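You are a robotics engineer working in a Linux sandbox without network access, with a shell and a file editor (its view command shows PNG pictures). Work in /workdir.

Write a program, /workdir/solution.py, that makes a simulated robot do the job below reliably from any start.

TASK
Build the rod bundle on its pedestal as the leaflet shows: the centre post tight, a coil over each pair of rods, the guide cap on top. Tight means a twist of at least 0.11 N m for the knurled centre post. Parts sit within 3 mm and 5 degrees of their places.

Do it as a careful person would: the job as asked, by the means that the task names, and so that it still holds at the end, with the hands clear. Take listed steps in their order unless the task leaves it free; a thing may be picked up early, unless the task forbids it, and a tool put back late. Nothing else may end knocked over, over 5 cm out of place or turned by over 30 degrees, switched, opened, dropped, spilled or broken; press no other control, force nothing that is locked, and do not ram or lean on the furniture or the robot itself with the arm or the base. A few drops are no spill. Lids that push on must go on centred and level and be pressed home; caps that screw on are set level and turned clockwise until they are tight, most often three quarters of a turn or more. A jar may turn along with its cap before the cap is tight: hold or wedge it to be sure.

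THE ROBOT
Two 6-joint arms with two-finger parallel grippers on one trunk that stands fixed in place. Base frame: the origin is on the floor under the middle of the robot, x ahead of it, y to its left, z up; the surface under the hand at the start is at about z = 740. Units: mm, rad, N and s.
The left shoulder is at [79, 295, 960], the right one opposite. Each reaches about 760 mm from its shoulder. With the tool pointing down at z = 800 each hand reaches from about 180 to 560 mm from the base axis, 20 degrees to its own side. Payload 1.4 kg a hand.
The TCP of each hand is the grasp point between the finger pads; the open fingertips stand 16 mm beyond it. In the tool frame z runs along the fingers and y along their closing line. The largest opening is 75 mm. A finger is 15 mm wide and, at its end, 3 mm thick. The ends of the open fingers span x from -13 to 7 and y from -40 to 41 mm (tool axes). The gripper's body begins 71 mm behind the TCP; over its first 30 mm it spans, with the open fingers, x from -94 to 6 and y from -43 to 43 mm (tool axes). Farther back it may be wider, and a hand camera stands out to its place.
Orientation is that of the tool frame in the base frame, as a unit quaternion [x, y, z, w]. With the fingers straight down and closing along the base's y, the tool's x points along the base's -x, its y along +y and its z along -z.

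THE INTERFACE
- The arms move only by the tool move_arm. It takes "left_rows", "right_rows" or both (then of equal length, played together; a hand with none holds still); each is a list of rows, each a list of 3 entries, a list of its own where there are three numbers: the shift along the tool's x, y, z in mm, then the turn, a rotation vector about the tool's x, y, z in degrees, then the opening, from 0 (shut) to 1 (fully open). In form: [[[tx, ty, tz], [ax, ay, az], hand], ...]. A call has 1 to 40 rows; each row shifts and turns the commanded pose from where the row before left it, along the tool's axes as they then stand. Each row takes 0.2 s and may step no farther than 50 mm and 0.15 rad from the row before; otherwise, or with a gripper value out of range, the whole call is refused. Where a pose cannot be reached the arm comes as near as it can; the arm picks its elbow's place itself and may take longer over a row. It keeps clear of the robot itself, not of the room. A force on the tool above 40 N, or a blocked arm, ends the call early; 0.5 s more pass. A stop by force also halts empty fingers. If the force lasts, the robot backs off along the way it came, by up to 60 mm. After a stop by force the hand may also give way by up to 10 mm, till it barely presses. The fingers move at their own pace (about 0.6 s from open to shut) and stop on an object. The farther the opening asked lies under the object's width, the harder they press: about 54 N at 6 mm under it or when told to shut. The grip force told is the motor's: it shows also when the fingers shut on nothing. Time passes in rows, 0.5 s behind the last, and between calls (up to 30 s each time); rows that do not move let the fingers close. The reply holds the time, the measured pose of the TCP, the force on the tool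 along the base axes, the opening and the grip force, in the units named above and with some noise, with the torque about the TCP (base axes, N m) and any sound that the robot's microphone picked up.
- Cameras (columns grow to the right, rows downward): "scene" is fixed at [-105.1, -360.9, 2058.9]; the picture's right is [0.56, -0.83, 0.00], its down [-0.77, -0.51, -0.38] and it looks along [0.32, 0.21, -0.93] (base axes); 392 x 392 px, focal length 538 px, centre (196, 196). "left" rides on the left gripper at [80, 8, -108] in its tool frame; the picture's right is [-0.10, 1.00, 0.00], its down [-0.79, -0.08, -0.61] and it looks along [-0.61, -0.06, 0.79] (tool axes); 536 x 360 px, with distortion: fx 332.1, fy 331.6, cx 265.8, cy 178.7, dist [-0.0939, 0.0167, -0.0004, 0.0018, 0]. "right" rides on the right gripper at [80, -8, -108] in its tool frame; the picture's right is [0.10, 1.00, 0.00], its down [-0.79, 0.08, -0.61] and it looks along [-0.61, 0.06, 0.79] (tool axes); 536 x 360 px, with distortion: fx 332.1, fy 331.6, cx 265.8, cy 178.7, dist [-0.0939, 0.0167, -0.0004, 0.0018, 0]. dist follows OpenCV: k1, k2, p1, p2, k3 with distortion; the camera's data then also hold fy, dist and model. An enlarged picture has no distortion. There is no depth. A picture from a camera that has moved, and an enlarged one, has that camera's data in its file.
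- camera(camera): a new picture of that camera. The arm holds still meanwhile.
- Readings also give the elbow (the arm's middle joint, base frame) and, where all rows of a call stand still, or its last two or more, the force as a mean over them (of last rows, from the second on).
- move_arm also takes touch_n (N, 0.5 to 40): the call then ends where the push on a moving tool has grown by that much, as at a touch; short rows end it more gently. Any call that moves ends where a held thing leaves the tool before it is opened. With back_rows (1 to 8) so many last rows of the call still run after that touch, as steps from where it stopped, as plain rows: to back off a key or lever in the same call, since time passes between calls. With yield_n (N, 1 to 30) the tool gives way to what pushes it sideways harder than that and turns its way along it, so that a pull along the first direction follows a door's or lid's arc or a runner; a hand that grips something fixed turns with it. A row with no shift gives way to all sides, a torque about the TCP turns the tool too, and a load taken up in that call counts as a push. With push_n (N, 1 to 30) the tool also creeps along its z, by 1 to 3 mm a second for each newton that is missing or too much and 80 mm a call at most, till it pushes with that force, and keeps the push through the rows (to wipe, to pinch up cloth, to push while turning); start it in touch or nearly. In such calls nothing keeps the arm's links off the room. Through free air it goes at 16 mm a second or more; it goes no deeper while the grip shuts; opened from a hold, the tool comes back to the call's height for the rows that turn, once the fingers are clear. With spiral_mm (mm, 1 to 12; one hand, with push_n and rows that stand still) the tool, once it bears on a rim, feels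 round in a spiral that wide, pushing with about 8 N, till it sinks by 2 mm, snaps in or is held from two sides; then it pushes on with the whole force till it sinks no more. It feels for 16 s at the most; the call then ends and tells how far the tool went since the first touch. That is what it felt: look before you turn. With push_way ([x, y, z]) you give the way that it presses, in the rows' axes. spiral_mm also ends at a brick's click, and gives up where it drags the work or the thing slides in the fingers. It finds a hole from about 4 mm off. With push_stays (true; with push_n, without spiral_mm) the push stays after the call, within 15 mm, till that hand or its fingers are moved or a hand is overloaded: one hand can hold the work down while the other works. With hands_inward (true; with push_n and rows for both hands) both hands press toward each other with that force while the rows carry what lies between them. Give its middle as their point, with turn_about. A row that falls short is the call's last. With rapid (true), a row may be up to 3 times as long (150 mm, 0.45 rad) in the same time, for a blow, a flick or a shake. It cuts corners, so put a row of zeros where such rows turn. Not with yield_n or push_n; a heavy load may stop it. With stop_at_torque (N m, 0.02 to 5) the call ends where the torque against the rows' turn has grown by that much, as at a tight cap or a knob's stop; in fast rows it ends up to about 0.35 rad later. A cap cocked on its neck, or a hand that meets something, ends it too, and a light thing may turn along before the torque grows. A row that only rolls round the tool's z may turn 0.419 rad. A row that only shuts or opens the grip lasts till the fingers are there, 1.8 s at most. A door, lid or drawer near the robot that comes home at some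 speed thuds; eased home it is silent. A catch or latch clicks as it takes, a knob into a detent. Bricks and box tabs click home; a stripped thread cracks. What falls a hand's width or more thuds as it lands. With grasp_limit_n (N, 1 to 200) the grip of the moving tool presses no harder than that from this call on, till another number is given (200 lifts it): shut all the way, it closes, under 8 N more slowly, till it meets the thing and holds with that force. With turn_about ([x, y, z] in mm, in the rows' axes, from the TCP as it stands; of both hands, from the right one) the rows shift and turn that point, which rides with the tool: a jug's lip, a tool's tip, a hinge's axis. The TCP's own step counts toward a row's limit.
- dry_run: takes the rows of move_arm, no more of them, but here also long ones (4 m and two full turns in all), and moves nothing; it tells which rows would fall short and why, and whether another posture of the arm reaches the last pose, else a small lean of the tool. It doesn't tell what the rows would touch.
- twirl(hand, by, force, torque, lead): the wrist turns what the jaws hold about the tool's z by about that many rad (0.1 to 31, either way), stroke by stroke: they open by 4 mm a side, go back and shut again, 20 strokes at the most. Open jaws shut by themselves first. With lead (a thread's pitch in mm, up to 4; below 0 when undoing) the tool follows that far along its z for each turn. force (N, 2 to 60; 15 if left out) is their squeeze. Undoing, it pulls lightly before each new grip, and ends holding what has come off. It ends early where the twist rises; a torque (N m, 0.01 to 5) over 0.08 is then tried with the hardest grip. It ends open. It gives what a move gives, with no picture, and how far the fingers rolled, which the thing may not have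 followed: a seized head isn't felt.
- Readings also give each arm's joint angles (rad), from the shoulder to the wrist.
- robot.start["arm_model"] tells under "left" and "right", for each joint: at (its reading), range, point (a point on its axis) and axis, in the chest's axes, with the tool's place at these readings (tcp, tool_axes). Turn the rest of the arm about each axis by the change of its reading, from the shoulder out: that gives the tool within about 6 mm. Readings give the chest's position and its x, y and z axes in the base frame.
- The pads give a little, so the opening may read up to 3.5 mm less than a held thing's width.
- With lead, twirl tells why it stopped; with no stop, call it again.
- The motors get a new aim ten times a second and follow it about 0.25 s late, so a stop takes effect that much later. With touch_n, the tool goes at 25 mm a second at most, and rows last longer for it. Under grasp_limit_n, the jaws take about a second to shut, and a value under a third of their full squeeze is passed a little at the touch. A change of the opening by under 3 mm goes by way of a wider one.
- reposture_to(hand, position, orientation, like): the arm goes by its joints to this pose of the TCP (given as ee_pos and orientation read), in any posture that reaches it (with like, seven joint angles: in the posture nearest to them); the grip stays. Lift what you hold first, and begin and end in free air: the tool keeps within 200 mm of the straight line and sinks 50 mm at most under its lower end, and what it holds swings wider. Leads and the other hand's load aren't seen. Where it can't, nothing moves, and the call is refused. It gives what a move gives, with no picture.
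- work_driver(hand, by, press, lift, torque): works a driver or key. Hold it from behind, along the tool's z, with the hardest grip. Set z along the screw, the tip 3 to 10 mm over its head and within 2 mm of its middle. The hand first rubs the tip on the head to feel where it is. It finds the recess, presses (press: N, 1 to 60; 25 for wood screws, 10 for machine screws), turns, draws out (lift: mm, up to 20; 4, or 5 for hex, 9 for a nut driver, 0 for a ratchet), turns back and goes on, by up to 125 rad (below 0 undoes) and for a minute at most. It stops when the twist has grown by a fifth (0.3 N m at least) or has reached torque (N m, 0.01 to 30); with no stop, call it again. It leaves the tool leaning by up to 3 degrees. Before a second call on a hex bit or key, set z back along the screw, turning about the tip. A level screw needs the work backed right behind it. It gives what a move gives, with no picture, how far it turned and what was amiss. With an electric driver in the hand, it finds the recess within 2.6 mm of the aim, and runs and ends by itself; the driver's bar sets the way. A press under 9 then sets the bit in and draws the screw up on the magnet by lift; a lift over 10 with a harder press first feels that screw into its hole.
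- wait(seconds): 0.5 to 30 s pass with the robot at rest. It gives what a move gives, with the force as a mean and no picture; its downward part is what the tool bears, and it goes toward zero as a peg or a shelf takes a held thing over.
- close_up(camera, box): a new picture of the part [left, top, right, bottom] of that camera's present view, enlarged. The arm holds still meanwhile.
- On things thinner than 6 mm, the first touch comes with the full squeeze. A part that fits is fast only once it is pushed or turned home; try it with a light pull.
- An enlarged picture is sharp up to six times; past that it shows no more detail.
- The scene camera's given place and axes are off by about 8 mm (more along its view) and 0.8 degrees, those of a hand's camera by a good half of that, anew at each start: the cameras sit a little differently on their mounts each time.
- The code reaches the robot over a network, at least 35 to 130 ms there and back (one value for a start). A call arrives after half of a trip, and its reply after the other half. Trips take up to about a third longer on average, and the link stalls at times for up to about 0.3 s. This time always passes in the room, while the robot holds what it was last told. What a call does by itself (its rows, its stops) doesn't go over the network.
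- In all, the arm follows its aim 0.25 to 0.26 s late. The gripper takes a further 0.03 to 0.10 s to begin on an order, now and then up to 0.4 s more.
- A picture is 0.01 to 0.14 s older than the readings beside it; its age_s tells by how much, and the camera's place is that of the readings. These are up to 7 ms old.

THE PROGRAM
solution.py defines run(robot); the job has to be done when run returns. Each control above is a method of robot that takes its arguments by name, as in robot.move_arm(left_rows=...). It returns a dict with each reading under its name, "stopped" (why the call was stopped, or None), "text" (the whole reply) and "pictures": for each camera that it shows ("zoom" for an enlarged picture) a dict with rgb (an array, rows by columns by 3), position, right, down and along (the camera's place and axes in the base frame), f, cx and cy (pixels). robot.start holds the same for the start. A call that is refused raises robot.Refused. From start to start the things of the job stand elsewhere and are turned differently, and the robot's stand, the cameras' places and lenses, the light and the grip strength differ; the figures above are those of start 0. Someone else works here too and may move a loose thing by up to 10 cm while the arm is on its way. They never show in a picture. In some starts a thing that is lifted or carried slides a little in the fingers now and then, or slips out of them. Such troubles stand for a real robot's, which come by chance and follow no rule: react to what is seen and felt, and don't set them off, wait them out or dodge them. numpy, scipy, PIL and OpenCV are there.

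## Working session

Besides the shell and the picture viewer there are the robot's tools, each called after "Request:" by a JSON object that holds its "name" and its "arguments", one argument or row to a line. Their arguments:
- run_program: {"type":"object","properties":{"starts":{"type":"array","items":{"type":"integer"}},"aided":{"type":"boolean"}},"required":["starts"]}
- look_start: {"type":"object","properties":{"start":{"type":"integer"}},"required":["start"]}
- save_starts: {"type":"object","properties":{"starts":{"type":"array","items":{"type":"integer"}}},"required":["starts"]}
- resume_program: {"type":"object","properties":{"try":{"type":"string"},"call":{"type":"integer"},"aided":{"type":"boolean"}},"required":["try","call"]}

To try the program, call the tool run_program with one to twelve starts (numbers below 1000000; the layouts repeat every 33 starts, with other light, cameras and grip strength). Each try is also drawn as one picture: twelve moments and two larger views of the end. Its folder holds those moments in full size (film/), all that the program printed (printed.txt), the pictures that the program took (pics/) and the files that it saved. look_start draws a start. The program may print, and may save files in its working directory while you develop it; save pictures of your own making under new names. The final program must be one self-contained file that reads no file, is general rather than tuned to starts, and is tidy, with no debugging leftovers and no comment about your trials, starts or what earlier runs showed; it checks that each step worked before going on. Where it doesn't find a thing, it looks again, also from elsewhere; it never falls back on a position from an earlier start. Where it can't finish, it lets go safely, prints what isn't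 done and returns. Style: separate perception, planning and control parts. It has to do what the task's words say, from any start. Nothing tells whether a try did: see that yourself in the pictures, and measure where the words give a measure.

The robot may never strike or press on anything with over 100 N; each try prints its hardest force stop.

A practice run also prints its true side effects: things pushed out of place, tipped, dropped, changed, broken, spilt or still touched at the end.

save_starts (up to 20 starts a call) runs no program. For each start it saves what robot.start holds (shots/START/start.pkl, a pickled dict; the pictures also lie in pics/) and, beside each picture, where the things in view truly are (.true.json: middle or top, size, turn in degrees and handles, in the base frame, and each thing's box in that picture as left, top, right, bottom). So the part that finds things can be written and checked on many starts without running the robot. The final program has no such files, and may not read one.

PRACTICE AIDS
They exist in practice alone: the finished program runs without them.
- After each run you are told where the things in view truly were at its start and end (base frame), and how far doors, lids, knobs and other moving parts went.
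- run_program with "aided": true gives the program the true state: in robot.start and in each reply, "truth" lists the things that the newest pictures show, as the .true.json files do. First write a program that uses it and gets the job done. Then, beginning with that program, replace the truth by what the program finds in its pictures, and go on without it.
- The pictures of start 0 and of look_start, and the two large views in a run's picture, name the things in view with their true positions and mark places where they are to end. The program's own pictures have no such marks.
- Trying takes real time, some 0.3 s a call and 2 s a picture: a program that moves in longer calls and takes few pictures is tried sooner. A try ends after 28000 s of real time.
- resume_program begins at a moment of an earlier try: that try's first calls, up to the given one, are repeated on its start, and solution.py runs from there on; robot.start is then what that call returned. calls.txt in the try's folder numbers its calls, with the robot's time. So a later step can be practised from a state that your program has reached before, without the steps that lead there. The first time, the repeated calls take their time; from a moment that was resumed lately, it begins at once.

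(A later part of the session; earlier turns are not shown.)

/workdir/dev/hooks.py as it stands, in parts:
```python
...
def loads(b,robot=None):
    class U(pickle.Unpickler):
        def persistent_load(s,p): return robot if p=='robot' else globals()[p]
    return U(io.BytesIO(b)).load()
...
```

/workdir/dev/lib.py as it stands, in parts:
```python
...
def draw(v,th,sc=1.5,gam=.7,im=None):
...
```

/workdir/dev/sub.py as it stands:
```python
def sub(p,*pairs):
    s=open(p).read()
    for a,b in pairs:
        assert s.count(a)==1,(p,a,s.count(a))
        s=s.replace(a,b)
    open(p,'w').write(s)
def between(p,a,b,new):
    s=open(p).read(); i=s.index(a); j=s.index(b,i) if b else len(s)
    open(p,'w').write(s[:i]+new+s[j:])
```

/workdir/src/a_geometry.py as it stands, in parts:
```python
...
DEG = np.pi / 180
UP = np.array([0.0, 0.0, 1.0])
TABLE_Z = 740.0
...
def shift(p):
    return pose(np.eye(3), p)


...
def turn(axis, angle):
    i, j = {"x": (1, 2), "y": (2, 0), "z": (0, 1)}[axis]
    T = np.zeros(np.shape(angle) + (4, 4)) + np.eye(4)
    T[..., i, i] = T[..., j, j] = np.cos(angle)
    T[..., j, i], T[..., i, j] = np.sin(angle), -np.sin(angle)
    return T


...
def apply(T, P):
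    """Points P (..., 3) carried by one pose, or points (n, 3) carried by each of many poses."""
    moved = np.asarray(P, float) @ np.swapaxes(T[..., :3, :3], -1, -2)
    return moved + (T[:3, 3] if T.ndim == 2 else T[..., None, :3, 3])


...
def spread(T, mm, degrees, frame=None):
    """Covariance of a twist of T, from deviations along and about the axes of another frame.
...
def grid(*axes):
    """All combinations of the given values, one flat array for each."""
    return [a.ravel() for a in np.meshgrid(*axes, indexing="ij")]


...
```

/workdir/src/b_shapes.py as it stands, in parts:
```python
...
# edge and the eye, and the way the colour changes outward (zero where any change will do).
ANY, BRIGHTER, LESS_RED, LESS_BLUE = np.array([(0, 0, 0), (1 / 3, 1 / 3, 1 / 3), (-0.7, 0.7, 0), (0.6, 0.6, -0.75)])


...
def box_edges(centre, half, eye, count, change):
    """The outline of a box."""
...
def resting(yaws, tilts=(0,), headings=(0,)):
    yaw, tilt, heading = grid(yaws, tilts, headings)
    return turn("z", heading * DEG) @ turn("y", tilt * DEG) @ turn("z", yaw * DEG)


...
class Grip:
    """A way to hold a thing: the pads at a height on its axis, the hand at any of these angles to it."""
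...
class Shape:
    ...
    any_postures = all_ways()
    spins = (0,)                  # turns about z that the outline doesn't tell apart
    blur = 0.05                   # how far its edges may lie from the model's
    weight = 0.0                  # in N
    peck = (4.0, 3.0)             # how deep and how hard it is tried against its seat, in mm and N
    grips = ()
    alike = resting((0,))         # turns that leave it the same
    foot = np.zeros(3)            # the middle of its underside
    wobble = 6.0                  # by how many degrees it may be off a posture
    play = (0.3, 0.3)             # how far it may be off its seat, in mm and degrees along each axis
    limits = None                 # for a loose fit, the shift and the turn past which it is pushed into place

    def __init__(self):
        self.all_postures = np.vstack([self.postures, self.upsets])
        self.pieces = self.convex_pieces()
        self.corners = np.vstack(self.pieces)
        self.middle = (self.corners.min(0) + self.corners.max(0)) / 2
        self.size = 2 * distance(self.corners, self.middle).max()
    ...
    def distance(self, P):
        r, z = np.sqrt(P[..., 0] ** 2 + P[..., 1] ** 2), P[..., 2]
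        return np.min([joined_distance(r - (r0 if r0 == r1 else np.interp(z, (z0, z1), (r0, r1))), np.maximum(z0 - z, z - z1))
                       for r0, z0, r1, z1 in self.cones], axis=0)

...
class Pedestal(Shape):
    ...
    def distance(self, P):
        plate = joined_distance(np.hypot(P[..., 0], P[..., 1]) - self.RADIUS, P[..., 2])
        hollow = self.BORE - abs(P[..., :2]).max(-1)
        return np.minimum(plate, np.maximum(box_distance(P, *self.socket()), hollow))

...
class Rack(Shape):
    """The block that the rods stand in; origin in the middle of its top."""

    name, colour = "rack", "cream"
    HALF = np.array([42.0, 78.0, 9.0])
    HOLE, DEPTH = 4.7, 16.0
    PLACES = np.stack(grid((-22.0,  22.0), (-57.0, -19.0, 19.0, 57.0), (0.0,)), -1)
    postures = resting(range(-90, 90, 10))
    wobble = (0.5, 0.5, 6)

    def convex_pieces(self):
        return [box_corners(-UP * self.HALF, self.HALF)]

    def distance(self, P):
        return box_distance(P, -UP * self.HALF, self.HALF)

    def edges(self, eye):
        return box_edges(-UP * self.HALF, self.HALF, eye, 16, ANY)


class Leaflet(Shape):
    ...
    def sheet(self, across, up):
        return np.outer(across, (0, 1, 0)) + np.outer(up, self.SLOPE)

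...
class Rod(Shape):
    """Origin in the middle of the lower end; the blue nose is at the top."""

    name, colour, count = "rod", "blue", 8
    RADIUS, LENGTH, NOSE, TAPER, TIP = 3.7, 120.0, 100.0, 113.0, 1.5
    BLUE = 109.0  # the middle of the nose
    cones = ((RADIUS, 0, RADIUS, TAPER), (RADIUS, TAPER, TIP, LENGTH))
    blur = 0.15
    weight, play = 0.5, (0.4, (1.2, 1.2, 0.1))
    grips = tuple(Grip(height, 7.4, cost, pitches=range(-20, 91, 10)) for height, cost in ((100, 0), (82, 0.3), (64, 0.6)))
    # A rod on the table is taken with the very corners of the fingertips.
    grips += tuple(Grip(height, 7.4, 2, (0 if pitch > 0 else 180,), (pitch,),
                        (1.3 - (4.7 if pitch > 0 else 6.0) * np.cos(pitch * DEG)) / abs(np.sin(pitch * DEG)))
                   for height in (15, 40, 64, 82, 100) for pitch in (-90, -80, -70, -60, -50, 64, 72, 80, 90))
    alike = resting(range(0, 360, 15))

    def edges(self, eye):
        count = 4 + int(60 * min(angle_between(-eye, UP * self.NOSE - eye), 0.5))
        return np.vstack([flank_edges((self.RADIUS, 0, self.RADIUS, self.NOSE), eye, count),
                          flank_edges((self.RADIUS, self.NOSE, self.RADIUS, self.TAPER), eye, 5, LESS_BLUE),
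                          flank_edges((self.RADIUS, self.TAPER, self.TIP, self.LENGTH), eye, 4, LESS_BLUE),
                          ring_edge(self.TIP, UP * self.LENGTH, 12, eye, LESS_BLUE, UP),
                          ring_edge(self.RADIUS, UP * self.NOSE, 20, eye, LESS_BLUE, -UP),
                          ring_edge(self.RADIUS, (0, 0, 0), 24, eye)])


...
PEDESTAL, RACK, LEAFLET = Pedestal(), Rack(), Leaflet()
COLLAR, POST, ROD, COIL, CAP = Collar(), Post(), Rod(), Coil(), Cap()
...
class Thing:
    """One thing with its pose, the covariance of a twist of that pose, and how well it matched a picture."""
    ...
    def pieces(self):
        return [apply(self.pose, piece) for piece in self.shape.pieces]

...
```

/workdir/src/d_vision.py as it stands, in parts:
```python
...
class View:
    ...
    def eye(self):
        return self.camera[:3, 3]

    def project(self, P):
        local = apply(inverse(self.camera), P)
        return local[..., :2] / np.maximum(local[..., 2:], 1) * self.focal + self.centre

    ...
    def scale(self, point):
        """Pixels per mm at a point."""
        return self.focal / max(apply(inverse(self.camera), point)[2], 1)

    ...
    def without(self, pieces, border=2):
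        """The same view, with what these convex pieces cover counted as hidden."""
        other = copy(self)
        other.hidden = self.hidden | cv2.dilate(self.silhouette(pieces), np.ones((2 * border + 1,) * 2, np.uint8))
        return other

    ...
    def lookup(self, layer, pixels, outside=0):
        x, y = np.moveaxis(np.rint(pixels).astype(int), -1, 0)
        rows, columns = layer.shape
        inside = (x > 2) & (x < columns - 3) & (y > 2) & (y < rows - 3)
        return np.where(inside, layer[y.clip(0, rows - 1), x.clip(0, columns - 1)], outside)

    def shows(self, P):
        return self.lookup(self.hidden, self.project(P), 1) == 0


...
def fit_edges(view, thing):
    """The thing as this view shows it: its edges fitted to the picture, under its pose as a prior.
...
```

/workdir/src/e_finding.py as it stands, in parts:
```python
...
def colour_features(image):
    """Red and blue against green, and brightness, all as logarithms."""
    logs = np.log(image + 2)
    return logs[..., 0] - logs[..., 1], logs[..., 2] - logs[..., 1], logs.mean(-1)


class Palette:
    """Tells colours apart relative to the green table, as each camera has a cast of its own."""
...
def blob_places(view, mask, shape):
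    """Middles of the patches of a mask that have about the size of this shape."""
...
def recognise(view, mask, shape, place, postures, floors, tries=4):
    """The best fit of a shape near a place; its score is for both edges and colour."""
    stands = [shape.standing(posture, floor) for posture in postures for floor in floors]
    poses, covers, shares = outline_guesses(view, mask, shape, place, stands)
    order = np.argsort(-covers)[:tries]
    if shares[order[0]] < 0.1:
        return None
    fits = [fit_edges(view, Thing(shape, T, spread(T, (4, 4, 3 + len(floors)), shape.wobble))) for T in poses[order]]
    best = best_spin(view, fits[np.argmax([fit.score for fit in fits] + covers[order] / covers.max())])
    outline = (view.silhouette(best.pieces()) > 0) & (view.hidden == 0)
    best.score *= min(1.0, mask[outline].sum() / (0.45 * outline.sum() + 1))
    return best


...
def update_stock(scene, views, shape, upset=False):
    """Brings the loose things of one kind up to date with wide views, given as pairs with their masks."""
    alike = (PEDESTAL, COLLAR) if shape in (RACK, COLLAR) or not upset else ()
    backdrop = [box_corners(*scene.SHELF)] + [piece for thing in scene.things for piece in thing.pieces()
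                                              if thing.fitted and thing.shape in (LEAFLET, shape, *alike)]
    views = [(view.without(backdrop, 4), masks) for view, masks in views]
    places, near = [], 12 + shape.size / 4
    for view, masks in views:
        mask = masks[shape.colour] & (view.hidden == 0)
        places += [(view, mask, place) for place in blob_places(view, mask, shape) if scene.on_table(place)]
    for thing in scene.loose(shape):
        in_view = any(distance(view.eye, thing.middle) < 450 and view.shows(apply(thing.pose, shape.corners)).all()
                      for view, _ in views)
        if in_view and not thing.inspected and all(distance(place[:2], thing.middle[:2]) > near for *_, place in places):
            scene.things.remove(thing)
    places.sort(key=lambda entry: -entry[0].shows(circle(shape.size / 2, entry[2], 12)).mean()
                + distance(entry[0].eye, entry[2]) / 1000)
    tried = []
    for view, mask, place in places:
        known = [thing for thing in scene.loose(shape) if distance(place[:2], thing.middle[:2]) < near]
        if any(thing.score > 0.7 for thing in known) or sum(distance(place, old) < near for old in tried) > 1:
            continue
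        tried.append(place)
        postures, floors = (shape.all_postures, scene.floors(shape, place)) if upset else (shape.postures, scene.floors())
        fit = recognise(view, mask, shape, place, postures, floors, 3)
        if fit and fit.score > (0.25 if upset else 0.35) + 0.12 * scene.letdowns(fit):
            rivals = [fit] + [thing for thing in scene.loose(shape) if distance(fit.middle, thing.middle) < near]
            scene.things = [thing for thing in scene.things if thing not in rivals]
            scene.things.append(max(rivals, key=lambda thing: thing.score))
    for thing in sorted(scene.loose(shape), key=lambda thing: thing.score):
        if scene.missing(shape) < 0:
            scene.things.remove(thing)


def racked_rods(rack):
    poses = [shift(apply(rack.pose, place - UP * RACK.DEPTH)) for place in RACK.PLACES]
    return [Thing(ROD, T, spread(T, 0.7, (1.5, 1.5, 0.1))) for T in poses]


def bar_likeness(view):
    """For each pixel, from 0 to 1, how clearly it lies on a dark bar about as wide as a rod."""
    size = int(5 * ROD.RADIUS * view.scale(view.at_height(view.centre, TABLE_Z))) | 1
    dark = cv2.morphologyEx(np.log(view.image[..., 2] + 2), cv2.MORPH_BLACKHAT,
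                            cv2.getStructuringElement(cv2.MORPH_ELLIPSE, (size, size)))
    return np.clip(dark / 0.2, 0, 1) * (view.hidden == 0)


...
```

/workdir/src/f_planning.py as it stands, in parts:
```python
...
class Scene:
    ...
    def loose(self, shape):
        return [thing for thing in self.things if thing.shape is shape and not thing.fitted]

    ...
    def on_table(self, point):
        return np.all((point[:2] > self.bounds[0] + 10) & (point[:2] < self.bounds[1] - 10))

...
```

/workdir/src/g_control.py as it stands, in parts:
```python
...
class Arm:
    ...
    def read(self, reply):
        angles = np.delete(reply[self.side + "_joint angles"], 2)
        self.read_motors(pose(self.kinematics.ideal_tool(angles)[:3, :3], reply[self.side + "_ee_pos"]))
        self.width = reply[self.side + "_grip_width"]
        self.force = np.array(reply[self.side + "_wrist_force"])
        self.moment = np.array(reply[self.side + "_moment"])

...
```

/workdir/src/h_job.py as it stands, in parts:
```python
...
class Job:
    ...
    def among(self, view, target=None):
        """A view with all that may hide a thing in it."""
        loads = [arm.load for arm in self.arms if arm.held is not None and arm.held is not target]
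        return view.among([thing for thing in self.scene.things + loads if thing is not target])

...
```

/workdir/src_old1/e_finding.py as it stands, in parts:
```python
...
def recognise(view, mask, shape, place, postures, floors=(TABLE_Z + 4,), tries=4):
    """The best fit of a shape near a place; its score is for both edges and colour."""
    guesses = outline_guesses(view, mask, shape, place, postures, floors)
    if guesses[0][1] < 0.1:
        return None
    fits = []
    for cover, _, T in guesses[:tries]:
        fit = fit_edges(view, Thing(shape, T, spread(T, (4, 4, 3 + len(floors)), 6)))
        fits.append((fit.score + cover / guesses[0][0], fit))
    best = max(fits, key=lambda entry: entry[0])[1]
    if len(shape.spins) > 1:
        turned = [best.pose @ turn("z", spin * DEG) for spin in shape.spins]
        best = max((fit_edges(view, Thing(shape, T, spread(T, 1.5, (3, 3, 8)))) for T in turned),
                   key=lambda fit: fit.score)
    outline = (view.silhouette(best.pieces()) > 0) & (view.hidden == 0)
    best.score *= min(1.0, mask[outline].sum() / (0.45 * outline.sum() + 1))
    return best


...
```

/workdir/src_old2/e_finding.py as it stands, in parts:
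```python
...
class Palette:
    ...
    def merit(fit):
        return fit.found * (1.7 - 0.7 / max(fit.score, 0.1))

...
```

View /workdir/v/a.png

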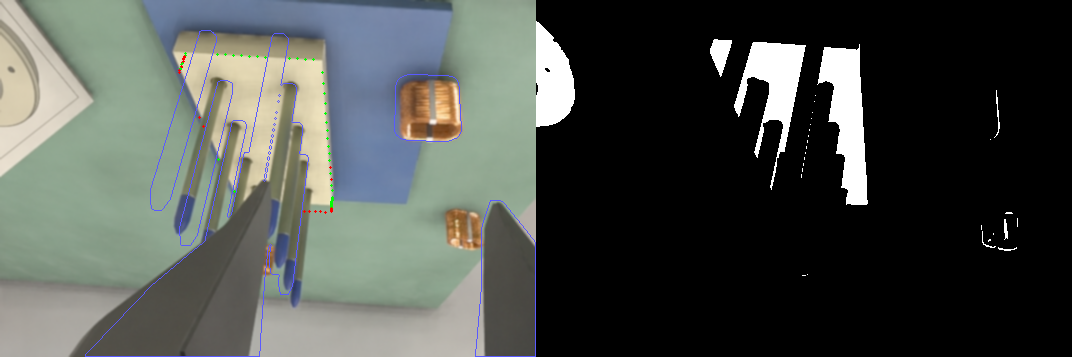

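```bash
cd /workdir && cat > dev/e30.py <<'E'
exec(open('/workdir/dev/sub.py').read())
sub('src/b_shapes.py',
('''    HOLE, DEPTH = 4.7, 16.0
    PLACES = np.stack(grid((-22.0,  22.0), (-57.0, -19.0, 19.0, 57.0), (0.0,)), -1)
    postures = resting(range(-90, 90, 10))
    wobble = (0.5, 0.5, 6)
''','''    TOP, DEPTH = TABLE_Z + 26, 16.0
    PLACES = np.stack(grid((-22.0, 22.0), (-57.0, -19.0, 19.0, 57.0), (0.0,)), -1)

    def border(self, gap):
        """Points along the sides of the top, so far outside them."""
        x, y = self.HALF[:2] + gap
        return np.vstack([np.stack(grid((-x, x), np.linspace(-66, 66, 7), (0,)), -1),
                          np.stack(grid(np.linspace(-33, 33, 5), (-y, y), (0,)), -1)])
'''),
('''    wobble = 6.0                  # by how many degrees it may be off a posture
''',''),
('''    grips += tuple(Grip(height, 7.4, 2, (0 if pitch > 0 else 180,), (pitch,),
                        (1.3 - (4.7 if pitch > 0 else 6.0) * np.cos(pitch * DEG)) / abs(np.sin(pitch * DEG)))
                   for height in (15, 40, 64, 82, 100) for pitch in (-90, -80, -70, -60, -50, 64, 72, 80, 90))
''','''    grips += tuple(Grip(height, 7.4, 2, (0 if pitch > 0 else 180,), (pitch,),
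                        (1.3 - (4.7 if pitch % 180 < 90 else 6) * abs(np.cos(pitch * DEG))) / abs(np.sin(pitch * DEG)))
                   for height in (15, 40, 64, 82, 100)
                   for pitch in (-116, -103, -90, -80, -70, -60, -50, 64, 72, 80, 90, 103, 116, 130))
'''))
sub('src/e_finding.py',
('spread(T, (4, 4, 3 + len(floors)), shape.wobble)','spread(T, (4, 4, 3 + len(floors)), 6)'),
('''    alike = (PEDESTAL, COLLAR) if shape in (RACK, COLLAR) or not upset else ()
''','''    alike = (PEDESTAL, COLLAR) if shape is COLLAR or not upset else ()
'''),
('if any(thing.score > 0.7 for thing in known) or','if any(thing.score > 0.7 and thing.found > 45 for thing in known) or'),
('scene.things.append(max(rivals, key=lambda thing: thing.score))','scene.things.append(max(rivals, key=merit))'),
('for thing in sorted(scene.loose(shape), key=lambda thing: thing.score):','for thing in sorted(scene.loose(shape), key=merit):'))
between('src/e_finding.py','def racked_rods','def bar_likeness','''def racked_rods(rack, places=RACK.PLACES):
    poses = [shift(apply(rack.pose, place - UP * RACK.DEPTH)) for place in places]
    return [Thing(ROD, T, spread(T, 0.7, (1.5, 1.5, 0.1))) for T in poses]


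def find_rack(view, masks, near, places):
    """The rack near a point: cream within the border of its top, and a blue nose over each of these places."""
    best, noses = np.r_[near[:2], 0], places + UP * (ROD.BLUE - RACK.DEPTH)
    to_blue = cv2.distanceTransform(np.uint8(~masks["blue"]), cv2.DIST_L2, 3) / view.scale(near + 100 * UP)
    for steps, counts, gap in (((9, 9, 8 * DEG), (13, 13, 22), 9), ((2, 2, 1.5 * DEG), (6, 6, 6), 2.5)):
        x, y, yaw = grid(*[b + s * np.arange(-n, n + 1) for b, s, n in zip(best, steps, counts)])
        poses = shift(np.c_[x, y, 0 * x + RACK.TOP]) @ turn("z", yaw)
        inner, outer, under = (view.lookup(masks["cream"], view.project(apply(poses, points))) for points in
                               (RACK.border(-gap), RACK.border(gap), RACK.border(gap) - 2 * UP * RACK.HALF))
        votes = (inner & ~(outer & under)).sum(1)
        votes = votes + 4 * np.exp(-(view.lookup(to_blue, view.project(apply(poses, noses)), 99) / gap) ** 2).sum(1)
        best = np.array([x, y, yaw])[:, np.argmax(votes)]
    T = shift((best[0], best[1], RACK.TOP)) @ turn("z", best[2])
    rack = Thing(RACK, T, spread(T, 2, (0.4, 0.4, 1.5)))
    rods = racked_rods(rack, places)
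    rack = fit_edges(view.among(rods), rack)
    seen = [view.lookup(to_blue, view.project(nose), 99) < 3 for nose in apply(rack.pose, noses) if view.shows(nose)]
    return replace(rack, score=rack.score * np.mean([True] + seen))


def spot_rack(scene, views, places):
    """The best that wide views, given as pairs with their masks, show of the rack."""
    backdrop = [piece for thing in scene.things if thing.fitted for piece in thing.pieces()]
    fits = [Thing(RACK, np.eye(4))]
    for view, masks in views:
        view = view.without(backdrop, 4)
        masks = {name: mask & (view.hidden == 0) for name, mask in masks.items()}
        fits += [find_rack(view, masks, place, places) for place in blob_places(view, masks["cream"], RACK)
                 if scene.on_table(place) and merit(max(fits, key=merit)) < 70]
    return max(fits, key=merit)


''')
E
python dev/e30.py && cat > dev/p8.py <<'E'
exec(open('/workdir/dev/lib.py').read())
import glob
ims=[]
for run in sorted(glob.glob('runs/0[12]*')):
    try: N=loads(open(run+'/notes.pkl','rb').read())
    except Exception as e: continue
    last=None
    for tag,n,v,th,*_ in N:
        if tag=='inspect' and th is not None and th.shape is RACK and n!=last:
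            last=n
            pal=Palette([v]); v=copy(v); light=colour_features(v.image)[2]
            v.hidden=cv2.dilate(cv2.morphologyEx(np.uint8((v.hidden>0)&(light<4.5)),cv2.MORPH_OPEN,np.ones((25,25),np.uint8)),np.ones((7,7),np.uint8))
            for pl in (RACK.PLACES,RACK.PLACES[:0]):
                t=time.time(); f=find_rack(v,pal.masks(v),th.middle+(60,-70,0),pl)
                print(run,n,'was',th.middle,round(th.score,2),th.found,'now',f.middle,round(f.score,2),f.found,round(f.tilt/DEG,1),round(time.time()-t,1))
                ims+=[draw(v,f,.7)]
sheet(ims,4)
E
python dev/p8.py
```

```text
runs/018_start29 168 was [412.91 204.55 758.18] 1.0 0 now [413.   204.51 758.08] 1.0 80 0.2 0.2
runs/018_start29 168 was [412.91 204.55 758.18] 1.0 0 now [412.86 204.56 758.23] 0.95 84 0.2 0.2
runs/019_start29 151 was [413.47 204.3  756.49] 1.0 68 now [413.36 204.35 756.63] 0.97 70 0.0 0.2
runs/019_start29 151 was [413.47 204.3  756.49] 1.0 68 now [413.32 204.36 756.68] 0.92 78 0.0 0.2
runs/021_start29 209 was [416.1  209.29 753.92] 0.76 52 now [415.23 207.38 755.16] 0.56 56 0.4 0.2
runs/021_start29 209 was [416.1  209.29 753.92] 0.76 52 now [414.43 205.7  756.24] 0.91 74 0.2 0.1
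runs/026_start25 284 was [553.46 149.06 755.98] 0.95 80 now [553.3  148.91 756.13] 0.6 71 0.1 0.2
runs/026_start25 284 was [553.46 149.06 755.98] 0.95 80 now [553.25 148.88 756.17] 0.93 84 0.1 0.1
runs/027_start58 185 was [557.08 148.25 748.71] 0.8 60 now [552.14 145.92 757.05] 0.91 68 0.3 0.2
runs/027_start58 185 was [557.08 148.25 748.71] 0.8 60 now [552.04 145.56 757.53] 0.86 77 0.4 0.1
runs/027_start58 239 was [565.44 146.73 751.38] 0.7 58 now [554.77 149.01 756.62] 0.79 85 0.1 0.2
runs/027_start58 239 was [565.44 146.73 751.38] 0.7 58 now [532.24 144.79 758.05] 0.24 23 0.1 0.1
runs/027_start58 298 was [495.12 140.42 756.75] 1.0 84 now [513.67 105.96 759.52] 0.34 31 0.1 0.2
runs/027_start58 298 was [495.12 140.42 756.75] 1.0 84 now [495.34 140.48 756.6 ] 0.96 92 0.1 0.1
```

View /workdir/v/a.png

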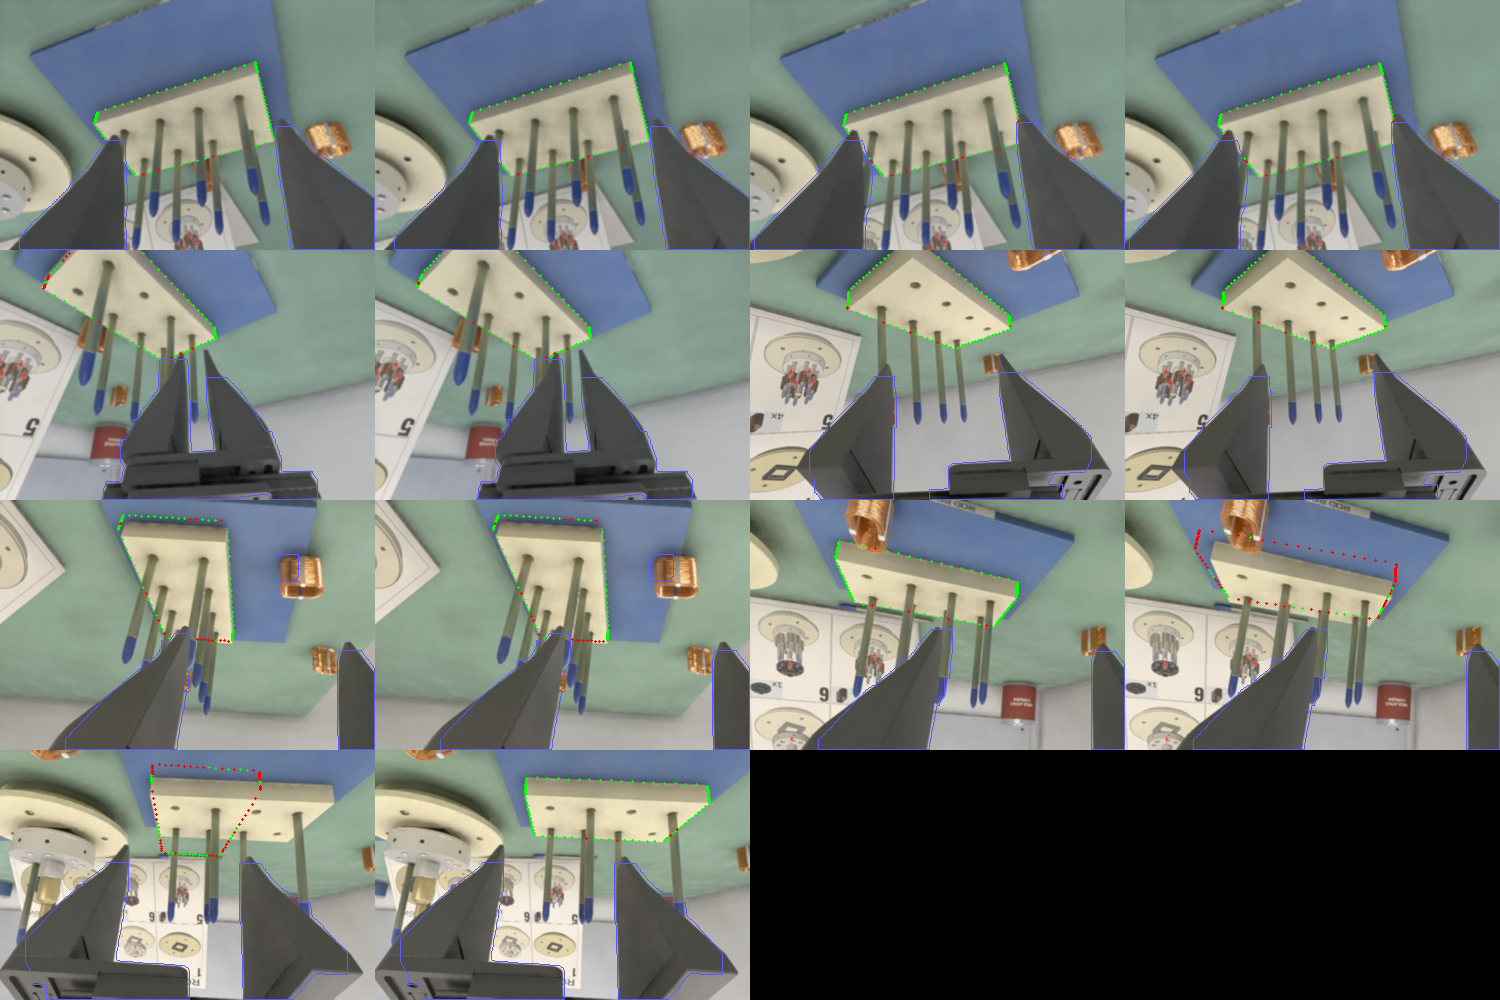

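```bash
cd /workdir && cat > dev/e31.py <<'E'
exec(open('/workdir/dev/sub.py').read())
sub('src/b_shapes.py',
('return box_edges(-UP * self.HALF, self.HALF, eye, 16, ANY)','return box_edges(-UP * self.HALF, self.HALF, eye, 16, LESS_CREAM)'),
('''ANY, BRIGHTER, LESS_RED, LESS_BLUE = np.array([(0, 0, 0), (1 / 3, 1 / 3, 1 / 3), (-0.7, 0.7, 0), (0.6, 0.6, -0.75)])
''','''ANY, BRIGHTER = np.zeros(3), np.ones(3) / 3
LESS_RED, LESS_BLUE, LESS_CREAM = np.array([(-0.7, 0.7, 0), (0.6, 0.6, -0.75), (-0.5, 0.2, 0.25)])
'''))
between('src/e_finding.py','def find_rack','def spot_rack','''def find_rack(view, masks, near, places):
    """The rack near a point: cream within the border of its top, and a blue nose over each of these places."""
    noses = places + UP * (ROD.BLUE - RACK.DEPTH)
    to_blue = cv2.distanceTransform(np.uint8(~masks["blue"]), cv2.DIST_L2, 3) / view.scale(near + 100 * UP)

    def ranked(T, steps, counts, gap):
        x, y, yaw = grid(*[step * np.arange(-n, n + 1) for step, n in zip(steps, counts)])
        poses = T @ shift(np.c_[x, y, 0 * x]) @ turn("z", yaw * DEG)
        inner, outer, under = (view.lookup(masks["cream"], view.project(apply(poses, points))) for points in
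                               (RACK.border(-gap), RACK.border(gap), RACK.border(gap) - 2 * UP * RACK.HALF))
        nose_gaps = view.lookup(to_blue, view.project(apply(poses, noses)), 99)
        return poses[np.argsort(-(inner & ~(outer & under)).sum(1) - 3 * np.exp(-(nose_gaps / gap) ** 2).sum(1))]

    rough, fits = ranked(shift(np.r_[near[:2], RACK.TOP]), (9, 9, 8), (13, 13, 22), 9), []
    for _ in range(4):
        T = ranked(rough[0], (2, 2, 1.5), (6, 6, 5), 2.5)[0]
        rough = rough[distance(apply(rough, RACK.PLACES[:1])[:, 0], apply(rough[0], RACK.PLACES[0])) > 15]
        rack = Thing(RACK, T, spread(T, (4, 4, 2), (0.4, 0.4, 2)))
        rack = fit_edges(view.among(racked_rods(rack, places)), rack)
        seen = [view.lookup(to_blue, view.project(nose), 99) < 3 for nose in apply(rack.pose, noses) if view.shows(nose)]
        fits.append(replace(rack, score=rack.score * np.mean([True] + seen)))
    return max(fits, key=merit)


''')
E
python dev/e31.py && python dev/p8.py
```

```text
runs/018_start29 168 was [412.91 204.55 758.18] 1.0 0 now [412.6  204.69 758.48] 1.0 80 0.1 0.4
runs/018_start29 168 was [412.91 204.55 758.18] 1.0 0 now [412.61 204.68 758.49] 0.93 82 0.1 0.2
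runs/019_start29 151 was [413.47 204.3  756.49] 1.0 68 now [413.19 204.41 756.76] 0.97 72 0.1 0.3
runs/019_start29 151 was [413.47 204.3  756.49] 1.0 68 now [413.17 204.42 756.78] 0.91 77 0.1 0.2
runs/021_start29 209 was [416.1  209.29 753.92] 0.76 52 now [414.36 205.65 756.31] 0.71 71 0.1 0.3
runs/021_start29 209 was [416.1  209.29 753.92] 0.76 52 now [414.25 205.64 756.45] 0.95 77 0.2 0.2
runs/026_start25 284 was [553.46 149.06 755.98] 0.95 80 now [553.37 149.01 756.02] 0.62 74 0.1 0.3
runs/026_start25 284 was [553.46 149.06 755.98] 0.95 80 now [553.29 148.96 756.09] 0.97 87 0.1 0.2
runs/027_start58 185 was [557.08 148.25 748.71] 0.8 60 now [551.88 151.67 757.12] 1.0 75 0.2 0.3
runs/027_start58 185 was [557.08 148.25 748.71] 0.8 60 now [551.92 151.78 757.01] 0.92 82 0.2 0.2
runs/027_start58 239 was [565.44 146.73 751.38] 0.7 58 now [554.83 149.03 756.5 ] 0.78 88 0.1 0.3
runs/027_start58 239 was [565.44 146.73 751.38] 0.7 58 now [554.83 149.03 756.5 ] 0.93 89 0.1 0.2
runs/027_start58 298 was [495.12 140.42 756.75] 1.0 84 now [495.22 140.44 756.59] 1.0 84 0.1 0.3
runs/027_start58 298 was [495.12 140.42 756.75] 1.0 84 now [495.26 140.45 756.57] 0.94 90 0.1 0.2
```

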